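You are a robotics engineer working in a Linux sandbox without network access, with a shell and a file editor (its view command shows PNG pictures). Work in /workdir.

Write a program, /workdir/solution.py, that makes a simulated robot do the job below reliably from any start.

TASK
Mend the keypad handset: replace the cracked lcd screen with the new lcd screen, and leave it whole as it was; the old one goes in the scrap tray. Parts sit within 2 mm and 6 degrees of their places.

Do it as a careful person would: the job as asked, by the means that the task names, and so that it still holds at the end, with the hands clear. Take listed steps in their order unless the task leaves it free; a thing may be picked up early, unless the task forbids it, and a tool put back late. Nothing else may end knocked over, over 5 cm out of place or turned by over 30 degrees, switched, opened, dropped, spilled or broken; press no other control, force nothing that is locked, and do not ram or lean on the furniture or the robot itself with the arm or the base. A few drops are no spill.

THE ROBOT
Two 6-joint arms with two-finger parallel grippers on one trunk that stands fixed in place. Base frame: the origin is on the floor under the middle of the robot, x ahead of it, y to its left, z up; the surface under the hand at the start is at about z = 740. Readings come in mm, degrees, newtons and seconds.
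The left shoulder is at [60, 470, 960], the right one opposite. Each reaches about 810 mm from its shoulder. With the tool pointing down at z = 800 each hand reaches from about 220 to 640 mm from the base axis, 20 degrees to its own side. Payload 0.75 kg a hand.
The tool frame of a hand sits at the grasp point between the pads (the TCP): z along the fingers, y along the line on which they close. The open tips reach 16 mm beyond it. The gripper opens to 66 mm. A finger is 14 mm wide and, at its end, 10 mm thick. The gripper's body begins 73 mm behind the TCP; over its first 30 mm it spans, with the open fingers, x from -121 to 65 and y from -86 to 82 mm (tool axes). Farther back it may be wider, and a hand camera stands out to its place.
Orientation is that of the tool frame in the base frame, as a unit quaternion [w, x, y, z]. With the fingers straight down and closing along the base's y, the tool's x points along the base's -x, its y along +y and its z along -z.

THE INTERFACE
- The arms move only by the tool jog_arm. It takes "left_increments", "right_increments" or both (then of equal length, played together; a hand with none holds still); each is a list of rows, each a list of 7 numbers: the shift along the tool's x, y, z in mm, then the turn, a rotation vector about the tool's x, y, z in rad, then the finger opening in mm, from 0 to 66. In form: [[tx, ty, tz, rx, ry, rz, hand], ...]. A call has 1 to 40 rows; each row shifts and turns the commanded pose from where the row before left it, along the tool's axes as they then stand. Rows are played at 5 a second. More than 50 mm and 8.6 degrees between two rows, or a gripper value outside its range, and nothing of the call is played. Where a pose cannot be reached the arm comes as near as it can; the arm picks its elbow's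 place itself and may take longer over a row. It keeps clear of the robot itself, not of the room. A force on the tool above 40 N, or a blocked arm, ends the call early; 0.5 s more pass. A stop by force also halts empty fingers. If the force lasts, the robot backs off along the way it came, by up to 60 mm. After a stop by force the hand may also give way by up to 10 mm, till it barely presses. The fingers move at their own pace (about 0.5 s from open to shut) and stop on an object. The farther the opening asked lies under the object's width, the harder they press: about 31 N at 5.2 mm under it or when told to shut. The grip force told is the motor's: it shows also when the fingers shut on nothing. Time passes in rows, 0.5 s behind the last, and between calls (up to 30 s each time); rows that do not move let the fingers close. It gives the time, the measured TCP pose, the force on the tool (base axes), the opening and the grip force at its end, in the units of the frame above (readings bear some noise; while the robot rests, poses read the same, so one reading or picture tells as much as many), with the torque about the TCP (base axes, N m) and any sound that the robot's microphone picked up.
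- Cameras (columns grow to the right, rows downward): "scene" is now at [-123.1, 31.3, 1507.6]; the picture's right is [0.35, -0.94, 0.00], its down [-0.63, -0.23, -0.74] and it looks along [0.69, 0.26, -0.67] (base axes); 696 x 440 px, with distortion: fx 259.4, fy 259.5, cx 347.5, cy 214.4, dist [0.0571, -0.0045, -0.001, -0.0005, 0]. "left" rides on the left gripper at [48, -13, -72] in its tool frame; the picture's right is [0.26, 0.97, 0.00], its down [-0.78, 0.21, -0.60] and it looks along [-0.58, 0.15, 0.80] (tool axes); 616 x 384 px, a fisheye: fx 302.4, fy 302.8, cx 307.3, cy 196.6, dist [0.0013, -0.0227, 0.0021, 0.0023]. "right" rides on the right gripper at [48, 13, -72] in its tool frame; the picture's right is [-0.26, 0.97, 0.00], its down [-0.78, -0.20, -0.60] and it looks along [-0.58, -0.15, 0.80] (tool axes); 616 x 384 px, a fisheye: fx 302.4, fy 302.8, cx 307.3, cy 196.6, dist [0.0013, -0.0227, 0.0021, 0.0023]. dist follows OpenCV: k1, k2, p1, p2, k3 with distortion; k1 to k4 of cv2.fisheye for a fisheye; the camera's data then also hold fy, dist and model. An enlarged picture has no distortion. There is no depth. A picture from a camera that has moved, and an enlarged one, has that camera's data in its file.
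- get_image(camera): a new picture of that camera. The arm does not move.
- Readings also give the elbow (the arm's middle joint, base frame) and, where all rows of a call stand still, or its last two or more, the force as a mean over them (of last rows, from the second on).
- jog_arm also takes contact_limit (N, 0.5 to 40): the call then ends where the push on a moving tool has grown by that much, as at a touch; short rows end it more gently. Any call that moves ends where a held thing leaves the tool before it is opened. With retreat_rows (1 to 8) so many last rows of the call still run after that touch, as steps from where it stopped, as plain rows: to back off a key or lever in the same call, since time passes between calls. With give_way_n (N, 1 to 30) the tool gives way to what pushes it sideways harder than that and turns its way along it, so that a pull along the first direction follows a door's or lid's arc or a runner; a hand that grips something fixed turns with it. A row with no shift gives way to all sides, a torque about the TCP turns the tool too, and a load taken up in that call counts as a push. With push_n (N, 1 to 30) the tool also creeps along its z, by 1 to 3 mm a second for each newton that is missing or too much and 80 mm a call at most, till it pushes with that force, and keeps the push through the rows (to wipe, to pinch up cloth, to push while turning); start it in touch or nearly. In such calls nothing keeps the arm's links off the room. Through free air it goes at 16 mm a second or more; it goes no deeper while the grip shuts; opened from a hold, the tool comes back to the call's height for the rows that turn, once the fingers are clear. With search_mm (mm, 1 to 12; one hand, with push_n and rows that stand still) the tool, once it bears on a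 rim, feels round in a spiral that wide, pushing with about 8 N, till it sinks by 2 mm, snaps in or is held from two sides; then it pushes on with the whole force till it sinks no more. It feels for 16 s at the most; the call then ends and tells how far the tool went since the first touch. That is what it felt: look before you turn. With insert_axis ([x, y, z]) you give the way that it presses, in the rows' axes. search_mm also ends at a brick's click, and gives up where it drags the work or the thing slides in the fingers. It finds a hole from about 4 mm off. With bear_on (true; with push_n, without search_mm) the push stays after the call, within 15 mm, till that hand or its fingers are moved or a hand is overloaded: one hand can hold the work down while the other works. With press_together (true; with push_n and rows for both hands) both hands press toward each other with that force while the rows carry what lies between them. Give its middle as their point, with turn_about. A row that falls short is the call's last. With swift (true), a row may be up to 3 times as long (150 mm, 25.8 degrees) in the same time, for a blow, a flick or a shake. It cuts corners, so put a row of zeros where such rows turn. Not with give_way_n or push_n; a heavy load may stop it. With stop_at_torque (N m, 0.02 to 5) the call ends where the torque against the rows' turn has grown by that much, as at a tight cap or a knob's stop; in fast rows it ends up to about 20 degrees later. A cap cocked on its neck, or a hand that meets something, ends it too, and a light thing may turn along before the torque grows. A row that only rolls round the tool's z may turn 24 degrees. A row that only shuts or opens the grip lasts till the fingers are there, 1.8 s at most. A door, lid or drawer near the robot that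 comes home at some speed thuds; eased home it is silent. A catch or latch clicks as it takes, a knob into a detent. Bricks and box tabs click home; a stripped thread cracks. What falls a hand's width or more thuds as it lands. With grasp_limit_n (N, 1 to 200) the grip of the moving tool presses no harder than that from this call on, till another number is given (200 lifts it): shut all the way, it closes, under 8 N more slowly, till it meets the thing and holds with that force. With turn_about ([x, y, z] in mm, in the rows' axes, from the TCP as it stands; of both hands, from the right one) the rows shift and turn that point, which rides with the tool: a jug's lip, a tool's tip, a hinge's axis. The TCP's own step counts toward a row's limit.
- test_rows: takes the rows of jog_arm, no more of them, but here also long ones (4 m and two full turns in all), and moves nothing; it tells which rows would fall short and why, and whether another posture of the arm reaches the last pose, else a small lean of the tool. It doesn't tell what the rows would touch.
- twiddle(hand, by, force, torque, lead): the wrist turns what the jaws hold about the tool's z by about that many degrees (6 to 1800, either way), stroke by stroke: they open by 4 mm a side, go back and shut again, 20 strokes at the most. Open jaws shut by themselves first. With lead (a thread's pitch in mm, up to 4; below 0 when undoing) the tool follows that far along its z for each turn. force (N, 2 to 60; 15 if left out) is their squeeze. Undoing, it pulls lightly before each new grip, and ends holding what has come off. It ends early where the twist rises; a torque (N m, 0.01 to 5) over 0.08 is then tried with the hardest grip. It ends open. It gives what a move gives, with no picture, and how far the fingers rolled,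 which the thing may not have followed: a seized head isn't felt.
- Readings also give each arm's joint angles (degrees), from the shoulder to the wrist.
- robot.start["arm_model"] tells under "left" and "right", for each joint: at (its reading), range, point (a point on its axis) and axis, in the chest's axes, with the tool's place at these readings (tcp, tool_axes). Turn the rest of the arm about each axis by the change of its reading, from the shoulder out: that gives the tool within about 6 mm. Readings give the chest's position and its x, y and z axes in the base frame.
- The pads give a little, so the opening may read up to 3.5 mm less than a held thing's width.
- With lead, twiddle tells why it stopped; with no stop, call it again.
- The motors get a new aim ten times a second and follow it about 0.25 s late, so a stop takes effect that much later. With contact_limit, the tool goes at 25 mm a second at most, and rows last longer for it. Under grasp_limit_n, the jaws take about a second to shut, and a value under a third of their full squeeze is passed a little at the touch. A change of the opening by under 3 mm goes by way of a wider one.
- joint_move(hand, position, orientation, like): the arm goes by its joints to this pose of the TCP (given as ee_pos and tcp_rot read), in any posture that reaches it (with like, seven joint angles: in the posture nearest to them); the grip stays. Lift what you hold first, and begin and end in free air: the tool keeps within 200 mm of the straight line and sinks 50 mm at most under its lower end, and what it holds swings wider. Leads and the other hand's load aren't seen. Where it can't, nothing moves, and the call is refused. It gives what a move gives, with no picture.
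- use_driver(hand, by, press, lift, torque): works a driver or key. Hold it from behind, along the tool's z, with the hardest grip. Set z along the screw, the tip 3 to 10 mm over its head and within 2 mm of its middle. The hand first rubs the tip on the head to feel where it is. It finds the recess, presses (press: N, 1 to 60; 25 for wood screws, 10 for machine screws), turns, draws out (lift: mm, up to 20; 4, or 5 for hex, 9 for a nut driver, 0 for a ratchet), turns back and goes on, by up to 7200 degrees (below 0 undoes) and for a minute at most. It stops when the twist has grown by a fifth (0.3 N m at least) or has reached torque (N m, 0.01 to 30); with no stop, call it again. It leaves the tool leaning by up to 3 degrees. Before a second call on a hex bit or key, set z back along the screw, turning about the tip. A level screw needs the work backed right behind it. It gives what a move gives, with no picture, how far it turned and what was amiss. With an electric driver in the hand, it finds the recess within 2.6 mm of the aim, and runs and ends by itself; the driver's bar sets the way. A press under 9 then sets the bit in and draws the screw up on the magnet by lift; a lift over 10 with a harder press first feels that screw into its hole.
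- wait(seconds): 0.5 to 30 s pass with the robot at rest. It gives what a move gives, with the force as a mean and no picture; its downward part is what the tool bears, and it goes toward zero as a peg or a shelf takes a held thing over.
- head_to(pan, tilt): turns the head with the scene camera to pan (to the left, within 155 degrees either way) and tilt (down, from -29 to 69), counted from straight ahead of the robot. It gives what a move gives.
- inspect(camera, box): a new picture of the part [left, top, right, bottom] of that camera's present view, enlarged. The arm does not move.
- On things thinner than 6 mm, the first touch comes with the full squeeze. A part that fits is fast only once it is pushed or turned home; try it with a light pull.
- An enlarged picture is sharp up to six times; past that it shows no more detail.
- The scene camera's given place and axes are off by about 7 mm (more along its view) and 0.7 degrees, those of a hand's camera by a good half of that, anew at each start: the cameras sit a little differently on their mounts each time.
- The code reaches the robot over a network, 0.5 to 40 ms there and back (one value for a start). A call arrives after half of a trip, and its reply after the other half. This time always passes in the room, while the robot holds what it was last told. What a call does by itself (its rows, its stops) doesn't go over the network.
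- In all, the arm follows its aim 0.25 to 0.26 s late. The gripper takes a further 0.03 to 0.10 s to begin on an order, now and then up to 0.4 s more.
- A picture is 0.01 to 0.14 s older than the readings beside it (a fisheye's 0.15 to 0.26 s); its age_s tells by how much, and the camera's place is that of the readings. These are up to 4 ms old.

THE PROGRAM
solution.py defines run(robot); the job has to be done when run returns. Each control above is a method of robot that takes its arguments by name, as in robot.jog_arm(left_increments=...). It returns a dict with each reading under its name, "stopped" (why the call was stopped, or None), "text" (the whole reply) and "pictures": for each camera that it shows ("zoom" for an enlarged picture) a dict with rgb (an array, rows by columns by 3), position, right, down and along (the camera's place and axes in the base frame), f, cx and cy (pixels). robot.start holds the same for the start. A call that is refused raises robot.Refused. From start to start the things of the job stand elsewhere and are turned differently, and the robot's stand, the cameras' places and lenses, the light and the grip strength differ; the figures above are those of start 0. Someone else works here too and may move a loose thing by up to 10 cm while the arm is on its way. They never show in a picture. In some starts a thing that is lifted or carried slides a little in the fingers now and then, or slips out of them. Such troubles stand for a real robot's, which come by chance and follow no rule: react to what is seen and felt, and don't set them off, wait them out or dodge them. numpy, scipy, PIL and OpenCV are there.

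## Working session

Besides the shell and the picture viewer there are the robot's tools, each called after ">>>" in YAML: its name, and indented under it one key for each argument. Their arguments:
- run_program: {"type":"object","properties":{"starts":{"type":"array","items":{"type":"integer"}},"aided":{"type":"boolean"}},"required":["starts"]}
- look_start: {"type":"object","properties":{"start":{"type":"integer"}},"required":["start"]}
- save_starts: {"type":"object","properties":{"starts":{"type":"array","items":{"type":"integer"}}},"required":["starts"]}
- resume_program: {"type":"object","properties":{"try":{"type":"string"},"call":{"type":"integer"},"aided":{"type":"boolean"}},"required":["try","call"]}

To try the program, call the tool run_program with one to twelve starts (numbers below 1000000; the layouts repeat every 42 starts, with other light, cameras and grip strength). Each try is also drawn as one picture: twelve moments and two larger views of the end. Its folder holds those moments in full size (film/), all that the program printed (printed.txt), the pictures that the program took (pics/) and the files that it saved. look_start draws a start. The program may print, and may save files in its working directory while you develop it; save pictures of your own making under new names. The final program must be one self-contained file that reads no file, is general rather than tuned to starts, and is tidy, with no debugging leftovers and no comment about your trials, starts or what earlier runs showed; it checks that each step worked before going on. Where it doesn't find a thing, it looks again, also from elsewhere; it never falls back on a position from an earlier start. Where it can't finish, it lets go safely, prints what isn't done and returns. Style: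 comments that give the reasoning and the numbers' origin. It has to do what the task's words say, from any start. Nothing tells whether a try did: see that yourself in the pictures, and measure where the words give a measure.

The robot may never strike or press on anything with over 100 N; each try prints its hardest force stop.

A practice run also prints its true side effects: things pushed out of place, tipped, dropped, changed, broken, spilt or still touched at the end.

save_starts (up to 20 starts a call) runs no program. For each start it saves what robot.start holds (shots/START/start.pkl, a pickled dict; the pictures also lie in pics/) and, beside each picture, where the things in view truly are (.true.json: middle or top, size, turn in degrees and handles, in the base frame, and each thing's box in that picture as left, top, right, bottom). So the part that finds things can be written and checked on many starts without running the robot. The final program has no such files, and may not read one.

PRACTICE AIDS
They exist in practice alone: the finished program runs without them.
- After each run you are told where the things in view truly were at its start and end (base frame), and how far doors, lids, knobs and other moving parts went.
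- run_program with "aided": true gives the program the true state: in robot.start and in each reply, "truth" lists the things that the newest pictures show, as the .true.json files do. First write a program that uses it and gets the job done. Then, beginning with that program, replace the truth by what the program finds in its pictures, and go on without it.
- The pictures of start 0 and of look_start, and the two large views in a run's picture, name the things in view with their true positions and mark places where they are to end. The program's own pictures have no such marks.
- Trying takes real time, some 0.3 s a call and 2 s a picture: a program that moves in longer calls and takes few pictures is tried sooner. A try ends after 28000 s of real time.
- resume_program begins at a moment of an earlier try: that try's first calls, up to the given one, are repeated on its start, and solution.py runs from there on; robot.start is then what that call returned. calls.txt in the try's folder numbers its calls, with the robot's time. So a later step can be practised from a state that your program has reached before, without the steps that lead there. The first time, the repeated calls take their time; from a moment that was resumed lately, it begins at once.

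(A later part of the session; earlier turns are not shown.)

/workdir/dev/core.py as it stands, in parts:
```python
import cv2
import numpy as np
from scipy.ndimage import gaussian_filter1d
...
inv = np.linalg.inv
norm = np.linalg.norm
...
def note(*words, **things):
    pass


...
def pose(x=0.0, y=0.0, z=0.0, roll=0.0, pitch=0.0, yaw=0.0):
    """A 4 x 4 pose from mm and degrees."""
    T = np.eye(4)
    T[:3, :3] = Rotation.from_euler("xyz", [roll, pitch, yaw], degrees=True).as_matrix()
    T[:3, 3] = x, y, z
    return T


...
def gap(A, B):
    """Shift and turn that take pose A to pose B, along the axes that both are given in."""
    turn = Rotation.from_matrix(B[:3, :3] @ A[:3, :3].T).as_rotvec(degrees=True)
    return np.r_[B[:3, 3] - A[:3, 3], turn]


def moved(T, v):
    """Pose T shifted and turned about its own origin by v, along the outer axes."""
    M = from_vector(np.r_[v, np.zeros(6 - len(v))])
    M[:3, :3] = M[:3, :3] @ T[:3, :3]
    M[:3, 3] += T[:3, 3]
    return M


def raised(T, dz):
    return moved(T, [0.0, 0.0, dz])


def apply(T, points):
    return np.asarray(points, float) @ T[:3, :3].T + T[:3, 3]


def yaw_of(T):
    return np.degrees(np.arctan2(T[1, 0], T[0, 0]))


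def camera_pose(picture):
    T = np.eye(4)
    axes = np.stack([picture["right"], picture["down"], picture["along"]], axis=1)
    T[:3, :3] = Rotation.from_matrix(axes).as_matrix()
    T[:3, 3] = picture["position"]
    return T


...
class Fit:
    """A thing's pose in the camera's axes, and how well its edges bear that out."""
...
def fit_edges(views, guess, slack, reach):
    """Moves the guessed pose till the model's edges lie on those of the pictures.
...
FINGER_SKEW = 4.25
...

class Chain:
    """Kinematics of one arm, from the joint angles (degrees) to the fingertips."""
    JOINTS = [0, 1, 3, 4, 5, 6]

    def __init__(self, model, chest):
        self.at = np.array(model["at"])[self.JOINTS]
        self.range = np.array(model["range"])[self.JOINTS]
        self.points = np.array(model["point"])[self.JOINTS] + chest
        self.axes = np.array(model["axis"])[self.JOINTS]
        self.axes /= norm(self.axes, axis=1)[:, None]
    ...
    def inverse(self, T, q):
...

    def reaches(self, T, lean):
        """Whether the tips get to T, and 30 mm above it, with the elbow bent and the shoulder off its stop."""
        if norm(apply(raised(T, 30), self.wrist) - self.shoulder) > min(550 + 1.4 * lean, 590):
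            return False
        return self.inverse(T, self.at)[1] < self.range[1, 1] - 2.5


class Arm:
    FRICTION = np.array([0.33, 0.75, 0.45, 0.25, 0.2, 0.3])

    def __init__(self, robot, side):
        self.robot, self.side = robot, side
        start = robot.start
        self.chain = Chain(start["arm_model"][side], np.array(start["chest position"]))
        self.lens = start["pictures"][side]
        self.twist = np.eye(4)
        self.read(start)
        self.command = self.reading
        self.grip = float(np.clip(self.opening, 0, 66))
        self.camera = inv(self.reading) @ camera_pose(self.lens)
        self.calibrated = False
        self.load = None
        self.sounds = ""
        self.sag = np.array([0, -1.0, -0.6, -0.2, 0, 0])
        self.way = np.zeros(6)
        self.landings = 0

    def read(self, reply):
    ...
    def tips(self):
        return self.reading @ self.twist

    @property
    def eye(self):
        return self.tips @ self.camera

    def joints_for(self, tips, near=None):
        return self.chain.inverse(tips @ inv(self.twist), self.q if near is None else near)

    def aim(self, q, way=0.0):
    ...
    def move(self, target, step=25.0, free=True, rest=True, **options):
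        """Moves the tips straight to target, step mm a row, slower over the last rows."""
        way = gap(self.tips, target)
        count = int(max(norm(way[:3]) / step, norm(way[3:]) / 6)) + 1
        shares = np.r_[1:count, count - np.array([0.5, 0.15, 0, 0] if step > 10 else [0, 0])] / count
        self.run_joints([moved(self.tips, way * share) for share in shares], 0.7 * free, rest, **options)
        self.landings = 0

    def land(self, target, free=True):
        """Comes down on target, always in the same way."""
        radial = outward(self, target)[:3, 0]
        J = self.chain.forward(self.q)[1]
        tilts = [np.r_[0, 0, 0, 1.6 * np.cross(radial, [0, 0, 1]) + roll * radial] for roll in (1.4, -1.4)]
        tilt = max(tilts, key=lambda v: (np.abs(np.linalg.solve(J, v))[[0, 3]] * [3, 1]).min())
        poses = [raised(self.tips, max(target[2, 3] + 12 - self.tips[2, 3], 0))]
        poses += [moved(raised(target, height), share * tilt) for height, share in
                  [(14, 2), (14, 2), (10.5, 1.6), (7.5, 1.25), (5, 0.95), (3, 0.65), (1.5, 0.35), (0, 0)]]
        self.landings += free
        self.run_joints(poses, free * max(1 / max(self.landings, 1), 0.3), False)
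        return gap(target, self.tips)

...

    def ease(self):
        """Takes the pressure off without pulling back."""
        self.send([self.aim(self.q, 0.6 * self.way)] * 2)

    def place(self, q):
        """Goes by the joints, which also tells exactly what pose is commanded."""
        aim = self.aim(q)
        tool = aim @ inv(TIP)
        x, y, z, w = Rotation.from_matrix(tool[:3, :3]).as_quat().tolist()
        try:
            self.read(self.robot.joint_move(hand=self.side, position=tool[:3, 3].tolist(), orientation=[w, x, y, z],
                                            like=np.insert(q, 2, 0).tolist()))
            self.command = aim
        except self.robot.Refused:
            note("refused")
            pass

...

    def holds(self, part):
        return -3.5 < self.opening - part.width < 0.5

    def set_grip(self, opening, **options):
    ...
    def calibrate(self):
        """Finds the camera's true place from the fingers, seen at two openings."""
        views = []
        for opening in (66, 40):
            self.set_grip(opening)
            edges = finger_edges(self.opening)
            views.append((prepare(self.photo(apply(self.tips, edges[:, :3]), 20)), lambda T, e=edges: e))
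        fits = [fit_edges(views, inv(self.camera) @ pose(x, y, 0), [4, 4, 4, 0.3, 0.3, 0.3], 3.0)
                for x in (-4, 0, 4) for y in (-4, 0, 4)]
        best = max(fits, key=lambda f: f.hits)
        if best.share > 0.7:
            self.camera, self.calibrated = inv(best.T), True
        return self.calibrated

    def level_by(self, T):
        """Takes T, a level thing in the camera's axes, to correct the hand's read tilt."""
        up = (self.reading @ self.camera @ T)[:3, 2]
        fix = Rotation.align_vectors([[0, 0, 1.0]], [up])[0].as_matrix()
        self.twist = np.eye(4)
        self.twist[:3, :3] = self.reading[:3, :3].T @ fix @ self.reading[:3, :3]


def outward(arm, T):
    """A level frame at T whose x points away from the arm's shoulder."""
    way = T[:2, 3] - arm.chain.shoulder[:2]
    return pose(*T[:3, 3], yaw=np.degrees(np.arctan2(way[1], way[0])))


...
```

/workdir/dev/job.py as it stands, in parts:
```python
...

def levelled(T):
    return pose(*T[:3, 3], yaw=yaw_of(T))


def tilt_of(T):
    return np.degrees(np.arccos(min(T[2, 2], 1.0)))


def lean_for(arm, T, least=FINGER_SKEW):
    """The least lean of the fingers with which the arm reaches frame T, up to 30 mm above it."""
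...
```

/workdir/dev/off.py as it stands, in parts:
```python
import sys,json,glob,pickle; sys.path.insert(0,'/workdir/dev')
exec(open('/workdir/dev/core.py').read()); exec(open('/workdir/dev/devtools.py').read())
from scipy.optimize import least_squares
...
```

View /tmp/m.png

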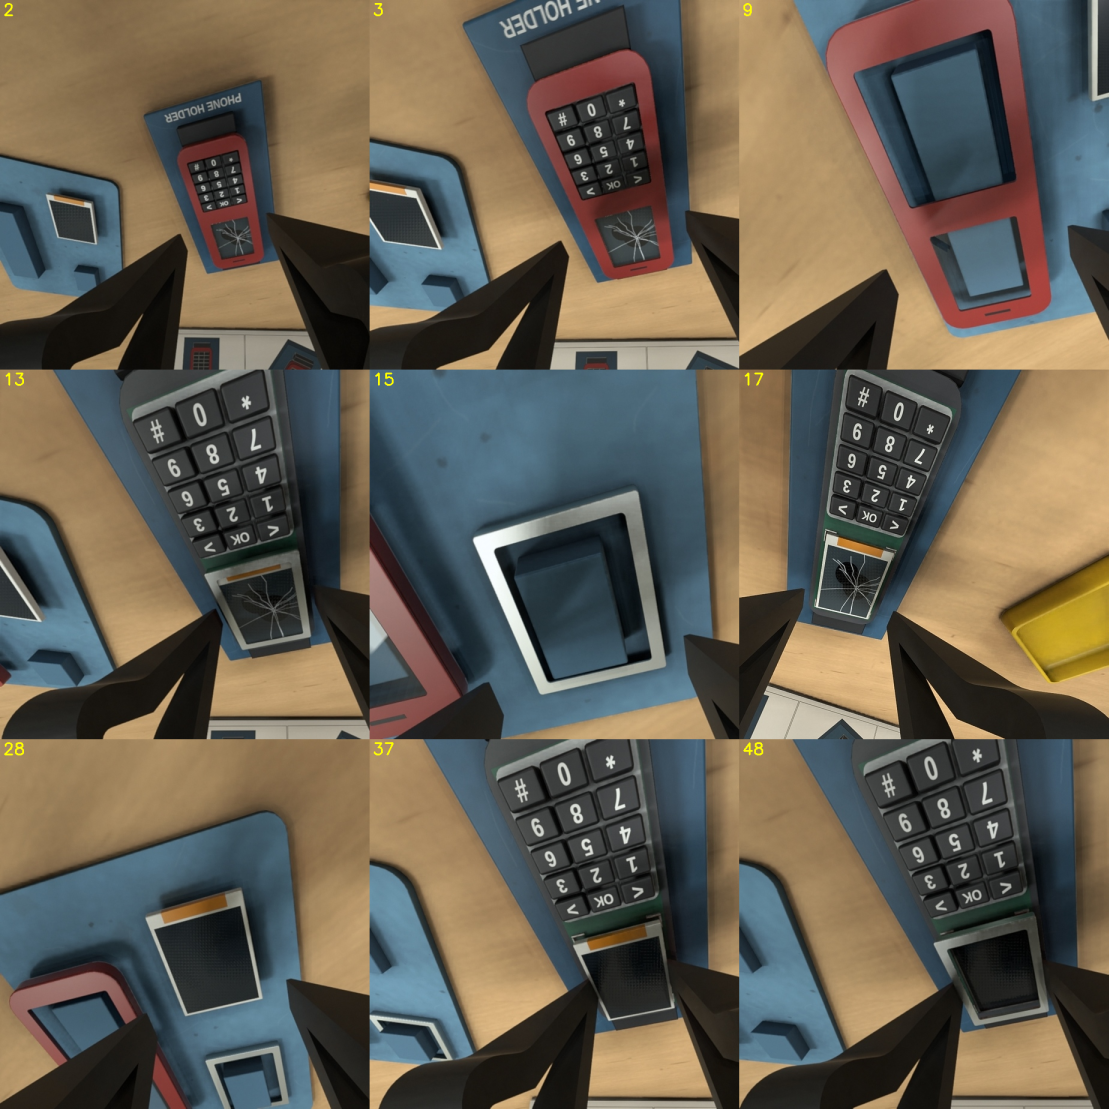

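```bash
cd /workdir; cp dev/core.py dev/old/core_e.py; cp dev/things.py dev/old/things_e.py; cp dev/job.py dev/old/job_e.py
python3 - <<'EOF'
import re
s=open('dev/core.py').read()
s=s.replace('''import cv2
import numpy''','''from itertools import product

import cv2
import numpy''',1)
s=s.replace('''def camera_pose(picture):''','''def levelled(T):
    return pose(*T[:3, 3], yaw=yaw_of(T))


def tilt_of(T):
    return np.degrees(np.arccos(min(abs(T[2, 2]), 1.0)))


def camera_pose(picture):''',1)
s=s.replace('''class Chain:
''','''def hand_points(opening):
    """Points on the fingers and on the gripper's body, in the frame of the tips."""
    fingers = [(x * (4.9 + 0.28 * up), y * (opening / 2 + out * (2.5 + 0.44 * up)), -up)
               for up, x, y, out in product((0, 3, 6, 10, 15, 20, 30, 45), (-1, 0, 1), (-1, 1), (0, 1))]
    return np.array(fingers + list(product(np.linspace(-125, 61, 8), np.linspace(-60, 60, 5), [-88])))


def hand_pose(lean, x=0.0, y=0.0, z=0.0):
    """The tips over a part's frame: closing across it, the fingers leaning ahead along its x."""
    return pose(x, y, z, pitch=180 - lean)


def hand_numbers(T):
    """The tips' pose as place, lean about x and y, and heading."""
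    lean = Rotation.align_vectors([T[:3, 2]], [[0, 0, -1.0]])[0]
    heading = yaw_of(-lean.inv().as_matrix() @ T[:3, :3])
    return np.r_[T[:3, 3], lean.as_rotvec(degrees=True)[:2], heading]


def from_hand_numbers(v):
    return moved(pose(*v[:3], pitch=180, yaw=v[5]), [0, 0, 0, v[3], v[4]])


class Chain:
''',1)
a=s.index('    def reaches(self, T, lean):'); b=s.index('class Arm:')
s=s[:a].rstrip()+'\n\n\n'+s[b:]
s=s.replace('''        self.twist = np.eye(4)
        self.read(start)''','''        self.twist, self.shift = np.eye(4), np.zeros(3)
        self.read(start)''',1)
s=s.replace('''        return self.reading @ self.twist

''','''        return moved(self.reading @ self.twist, self.shift)

''',1)
s=s.replace('''        return self.chain.inverse(tips @ inv(self.twist), self.q if near is None else near)
''','''        return self.chain.inverse(moved(tips, -self.shift) @ inv(self.twist), self.q if near is None else near)

    def reaches(self, T):
        """Whether the tips get to T, and 30 mm above it, with the elbow bent and the joints off their stops."""
        chain = self.chain
        wrist = apply(raised(T, 30) @ inv(self.twist), chain.wrist) - self.shift
        if norm(wrist - chain.shoulder) > min(550 + 1.4 * tilt_of(T), 590) or abs(hand_numbers(T)[5]) > 115:
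            return False
        q = self.joints_for(T, chain.at)
        return np.all((chain.range[:, 0] + 2.5 < q) & (q < chain.range[:, 1] - 2.5))

    def outward(self, T):
        """A level frame at T whose x points away from the shoulder."""
        way = T[:2, 3] - self.chain.shoulder[:2]
        return pose(*T[:3, 3], yaw=np.degrees(np.arctan2(way[1], way[0])))

    def least_lean(self, T):
        """The least lean of the fingers with which the tips get to frame T."""
        return next((lean for lean in np.arange(FINGER_SKEW, 60) if self.reaches(T @ hand_pose(lean))), 60)
''',1)
s=s.replace('''        way = gap(self.tips, target)
        count = int(max(norm(way[:3]) / step, norm(way[3:]) / 6)) + 1
''','''        start = hand_numbers(self.tips)
        way = hand_numbers(target) - start
        count = int(max(norm(way[:3]) / step, norm(way[3:]) / 6)) + 1
''',1)
s=s.replace('''[moved(self.tips, way * share) for share in shares]''','''[from_hand_numbers(start + way * share) for share in shares]''',1)
s=s.replace('''radial = outward(self, target)[:3, 0]''','''radial = self.outward(target)[:3, 0]''',1)
a=s.index('    def ease(self):'); b=s.index('    def place(self, q):')
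s=s[:a]+s[b:]
s=s.replace('''    def holds(self, part):
        return -3.5 < self.opening - part.width < 0.5
''','''    def holds(self, width):
        return -3.5 < self.opening - width < 1.0
''',1)
a=s.index('        fits = [fit_edges(views, inv(self.camera)'); b=s.index('    def level_by')
s=s[:a]+'''        best = Fit(None, 0, 0, None)
        for start in sorted(product((-8, -4, 0, 4, 8), (-8, -4, 0, 4, 8), (-6, 0, 6)), key=norm):
            fit = fit_edges(views, inv(self.camera) @ pose(*start), [4, 4, 4, 0.3, 0.3, 0.3], 3.0)
            best = max(best, fit, key=lambda f: f.hits)
            if best.share > 0.85:
                break
        note("calibrated", best.hits, best.shown)
        if best.share > 0.7:
            self.camera, self.calibrated = inv(best.T), True

'''+s[b:]
s=s[:s.index('\n\ndef outward(arm, T):')]
open('dev/core.py','w').write(s)
EOF
tail -30 dev/core.py; python3 - <<'EOF'
exec(open('/workdir/dev/core.py').read())
for T in (pose(1,2,3,yaw=40)@hand_pose(20), pose(1,2,3,5,yaw=-110)@hand_pose(-10), hand_pose(0)):
    v=hand_numbers(T); print(v.round(2), np.abs(from_hand_numbers(v)-T).max())
EOF
grep -h " lying " runs/030*/notes.txt runs/02[5-9]*/notes.txt | awk '{v=$6+0} 1' | grep -E "\[(2[2-5]\.|-?[01]\.)[0-9]+ -?[01]\." | cut -d' ' -f4- | sort | head -70
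```

```text
        """An enlarged picture of the hand's camera that holds the given points."""
        spots = pixels(self.lens, apply(inv(self.eye), points))
        size = np.array(self.lens["rgb"].shape[1::-1])
        lo = np.clip(spots.min(axis=0) - margin, [70, 0], size - [170, 100])
        hi = np.clip(spots.max(axis=0) + margin, lo + 100, size - [70, 0])
        return self.robot.inspect(camera=self.side, box=[int(v) for v in (*lo, *hi)])["pictures"]["zoom"]

    def calibrate(self):
        """Finds the camera's true place from the fingers, seen at two openings."""
        views = []
        for opening in (66, 40):
            self.set_grip(opening)
            edges = finger_edges(self.opening)
            views.append((prepare(self.photo(apply(self.tips, edges[:, :3]), 20)), lambda T, e=edges: e))
        best = Fit(None, 0, 0, None)
        for start in sorted(product((-8, -4, 0, 4, 8), (-8, -4, 0, 4, 8), (-6, 0, 6)), key=norm):
            fit = fit_edges(views, inv(self.camera) @ pose(*start), [4, 4, 4, 0.3, 0.3, 0.3], 3.0)
            best = max(best, fit, key=lambda f: f.hits)
            if best.share > 0.85:
                break
        note("calibrated", best.hits, best.shown)
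        if best.share > 0.7:
            self.camera, self.calibrated = inv(best.T), True

    def level_by(self, T):
        """Takes T, a level thing in the camera's axes, to correct the hand's read tilt."""
        up = (self.reading @ self.camera @ T)[:3, 2]
        fix = Rotation.align_vectors([[0, 0, 1.0]], [up])[0].as_matrix()
        self.twist = np.eye(4)
        self.twist[:3, :3] = self.reading[:3, :3].T @ fix @ self.reading[:3, :3]
[  1.     2.     3.    12.86 -15.32  40.  ] 2.220446049250313e-16
[   1.      2.      3.      7.72   -8.08 -109.56] 1.1102230246251565e-16
[ 0.  0.  0.  0. -0.  0.] 1.2246467991473532e-16
bezel 58/67+0 [22.81 0.07 0.28 0.22 -0.08 0.59]
bezel 58/67+0 [23.41 0.13 0.50 0.08 -0.01 -0.11]
bezel 58/67+0 [23.81 0.13 0.32 0.11 0.08 -0.11]
bezel 58/67+0 [25.69 -0.36 -0.25 -2.17 4.30 -1.38]
bezel 59/67+0 [23.61 0.03 -0.15 0.04 0.09 0.16]
bezel 59/67+0 [23.98 0.09 -0.08 -0.05 -0.10 0.54]
bezel 61/67+0 [22.89 0.17 -0.06 0.06 -0.18 0.55]
bezel 63/67+0 [23.79 0.08 0.14 0.13 0.01 0.19]
bezel 65/67+0 [23.66 0.04 -0.01 0.14 -0.08 -0.15]
bezel 67/67+0 [23.43 -0.05 -0.20 -0.16 0.03 -0.53]
bezel 67/67+0 [23.59 -0.35 -0.15 -0.14 -0.11 -0.55]
bezel 67/67+0 [23.65 0.05 0.04 -0.03 0.00 0.16]
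bezel 67/67+0 [23.66 -0.50 -0.19 -0.22 -0.15 -0.53]
bezel 67/67+0 [23.76 -0.85 -0.27 -0.17 -0.09 -0.59]
bezel 67/67+0 [23.79 -0.61 -0.20 -0.16 -0.13 -0.62]
bezel 67/67+0 [24.00 0.33 1.18 0.12 0.01 -0.22]
bezel 67/67+0 [24.03 0.15 1.00 0.20 0.01 -0.23]
front 71/92+0 [-1.00 0.12 0.52 -0.35 0.17 -0.15]
front 73/92+0 [-0.03 -0.01 -0.33 -0.25 -0.38 0.05]
front 73/92+0 [-0.80 -0.03 0.15 0.31 -0.12 0.35]
front 73/94+0 [0.03 -0.01 -0.09 -0.44 -0.06 0.29]
front 74/95+0 [0.06 0.01 -0.04 -0.25 0.04 -0.01]
front 82/92+0 [-0.03 -0.01 0.06 0.20 0.09 -0.01]
front 82/92+0 [0.05 -0.00 -0.07 -0.09 -0.01 -0.03]
front 82/94+0 [0.08 -0.01 -0.37 -0.04 -0.46 0.03]
front 89/94+0 [0.00 -0.00 -0.10 -0.31 -0.08 0.01]
new screen 70/71+0 [22.93 0.05 0.07 0.10 0.22 0.60]
new screen 70/71+0 [23.14 0.36 0.07 -0.02 0.06 -0.08]
new screen 70/71+0 [23.18 0.24 0.05 -0.05 0.04 -0.10]
new screen 70/71+0 [23.20 -0.11 0.07 -0.08 0.00 -0.05]
new screen 70/71+0 [23.25 0.37 0.05 -0.09 0.04 0.01]
new screen 70/71+0 [23.83 -0.02 0.14 -0.05 0.11 0.12]
new screen 70/71+0 [23.99 0.34 0.08 0.02 0.07 -0.04]
new screen 71/71+0 [23.73 0.31 0.16 0.07 0.12 0.10]
new screen 71/71+0 [23.79 0.26 0.21 0.04 0.01 0.03]
new screen 71/71+0 [23.79 0.39 0.36 0.06 -0.01 -0.05]
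new screen 71/71+0 [23.93 0.26 0.22 0.08 0.06 -0.37]
new screen 71/71+0 [24.18 0.42 0.22 0.03 0.10 -0.05]
```

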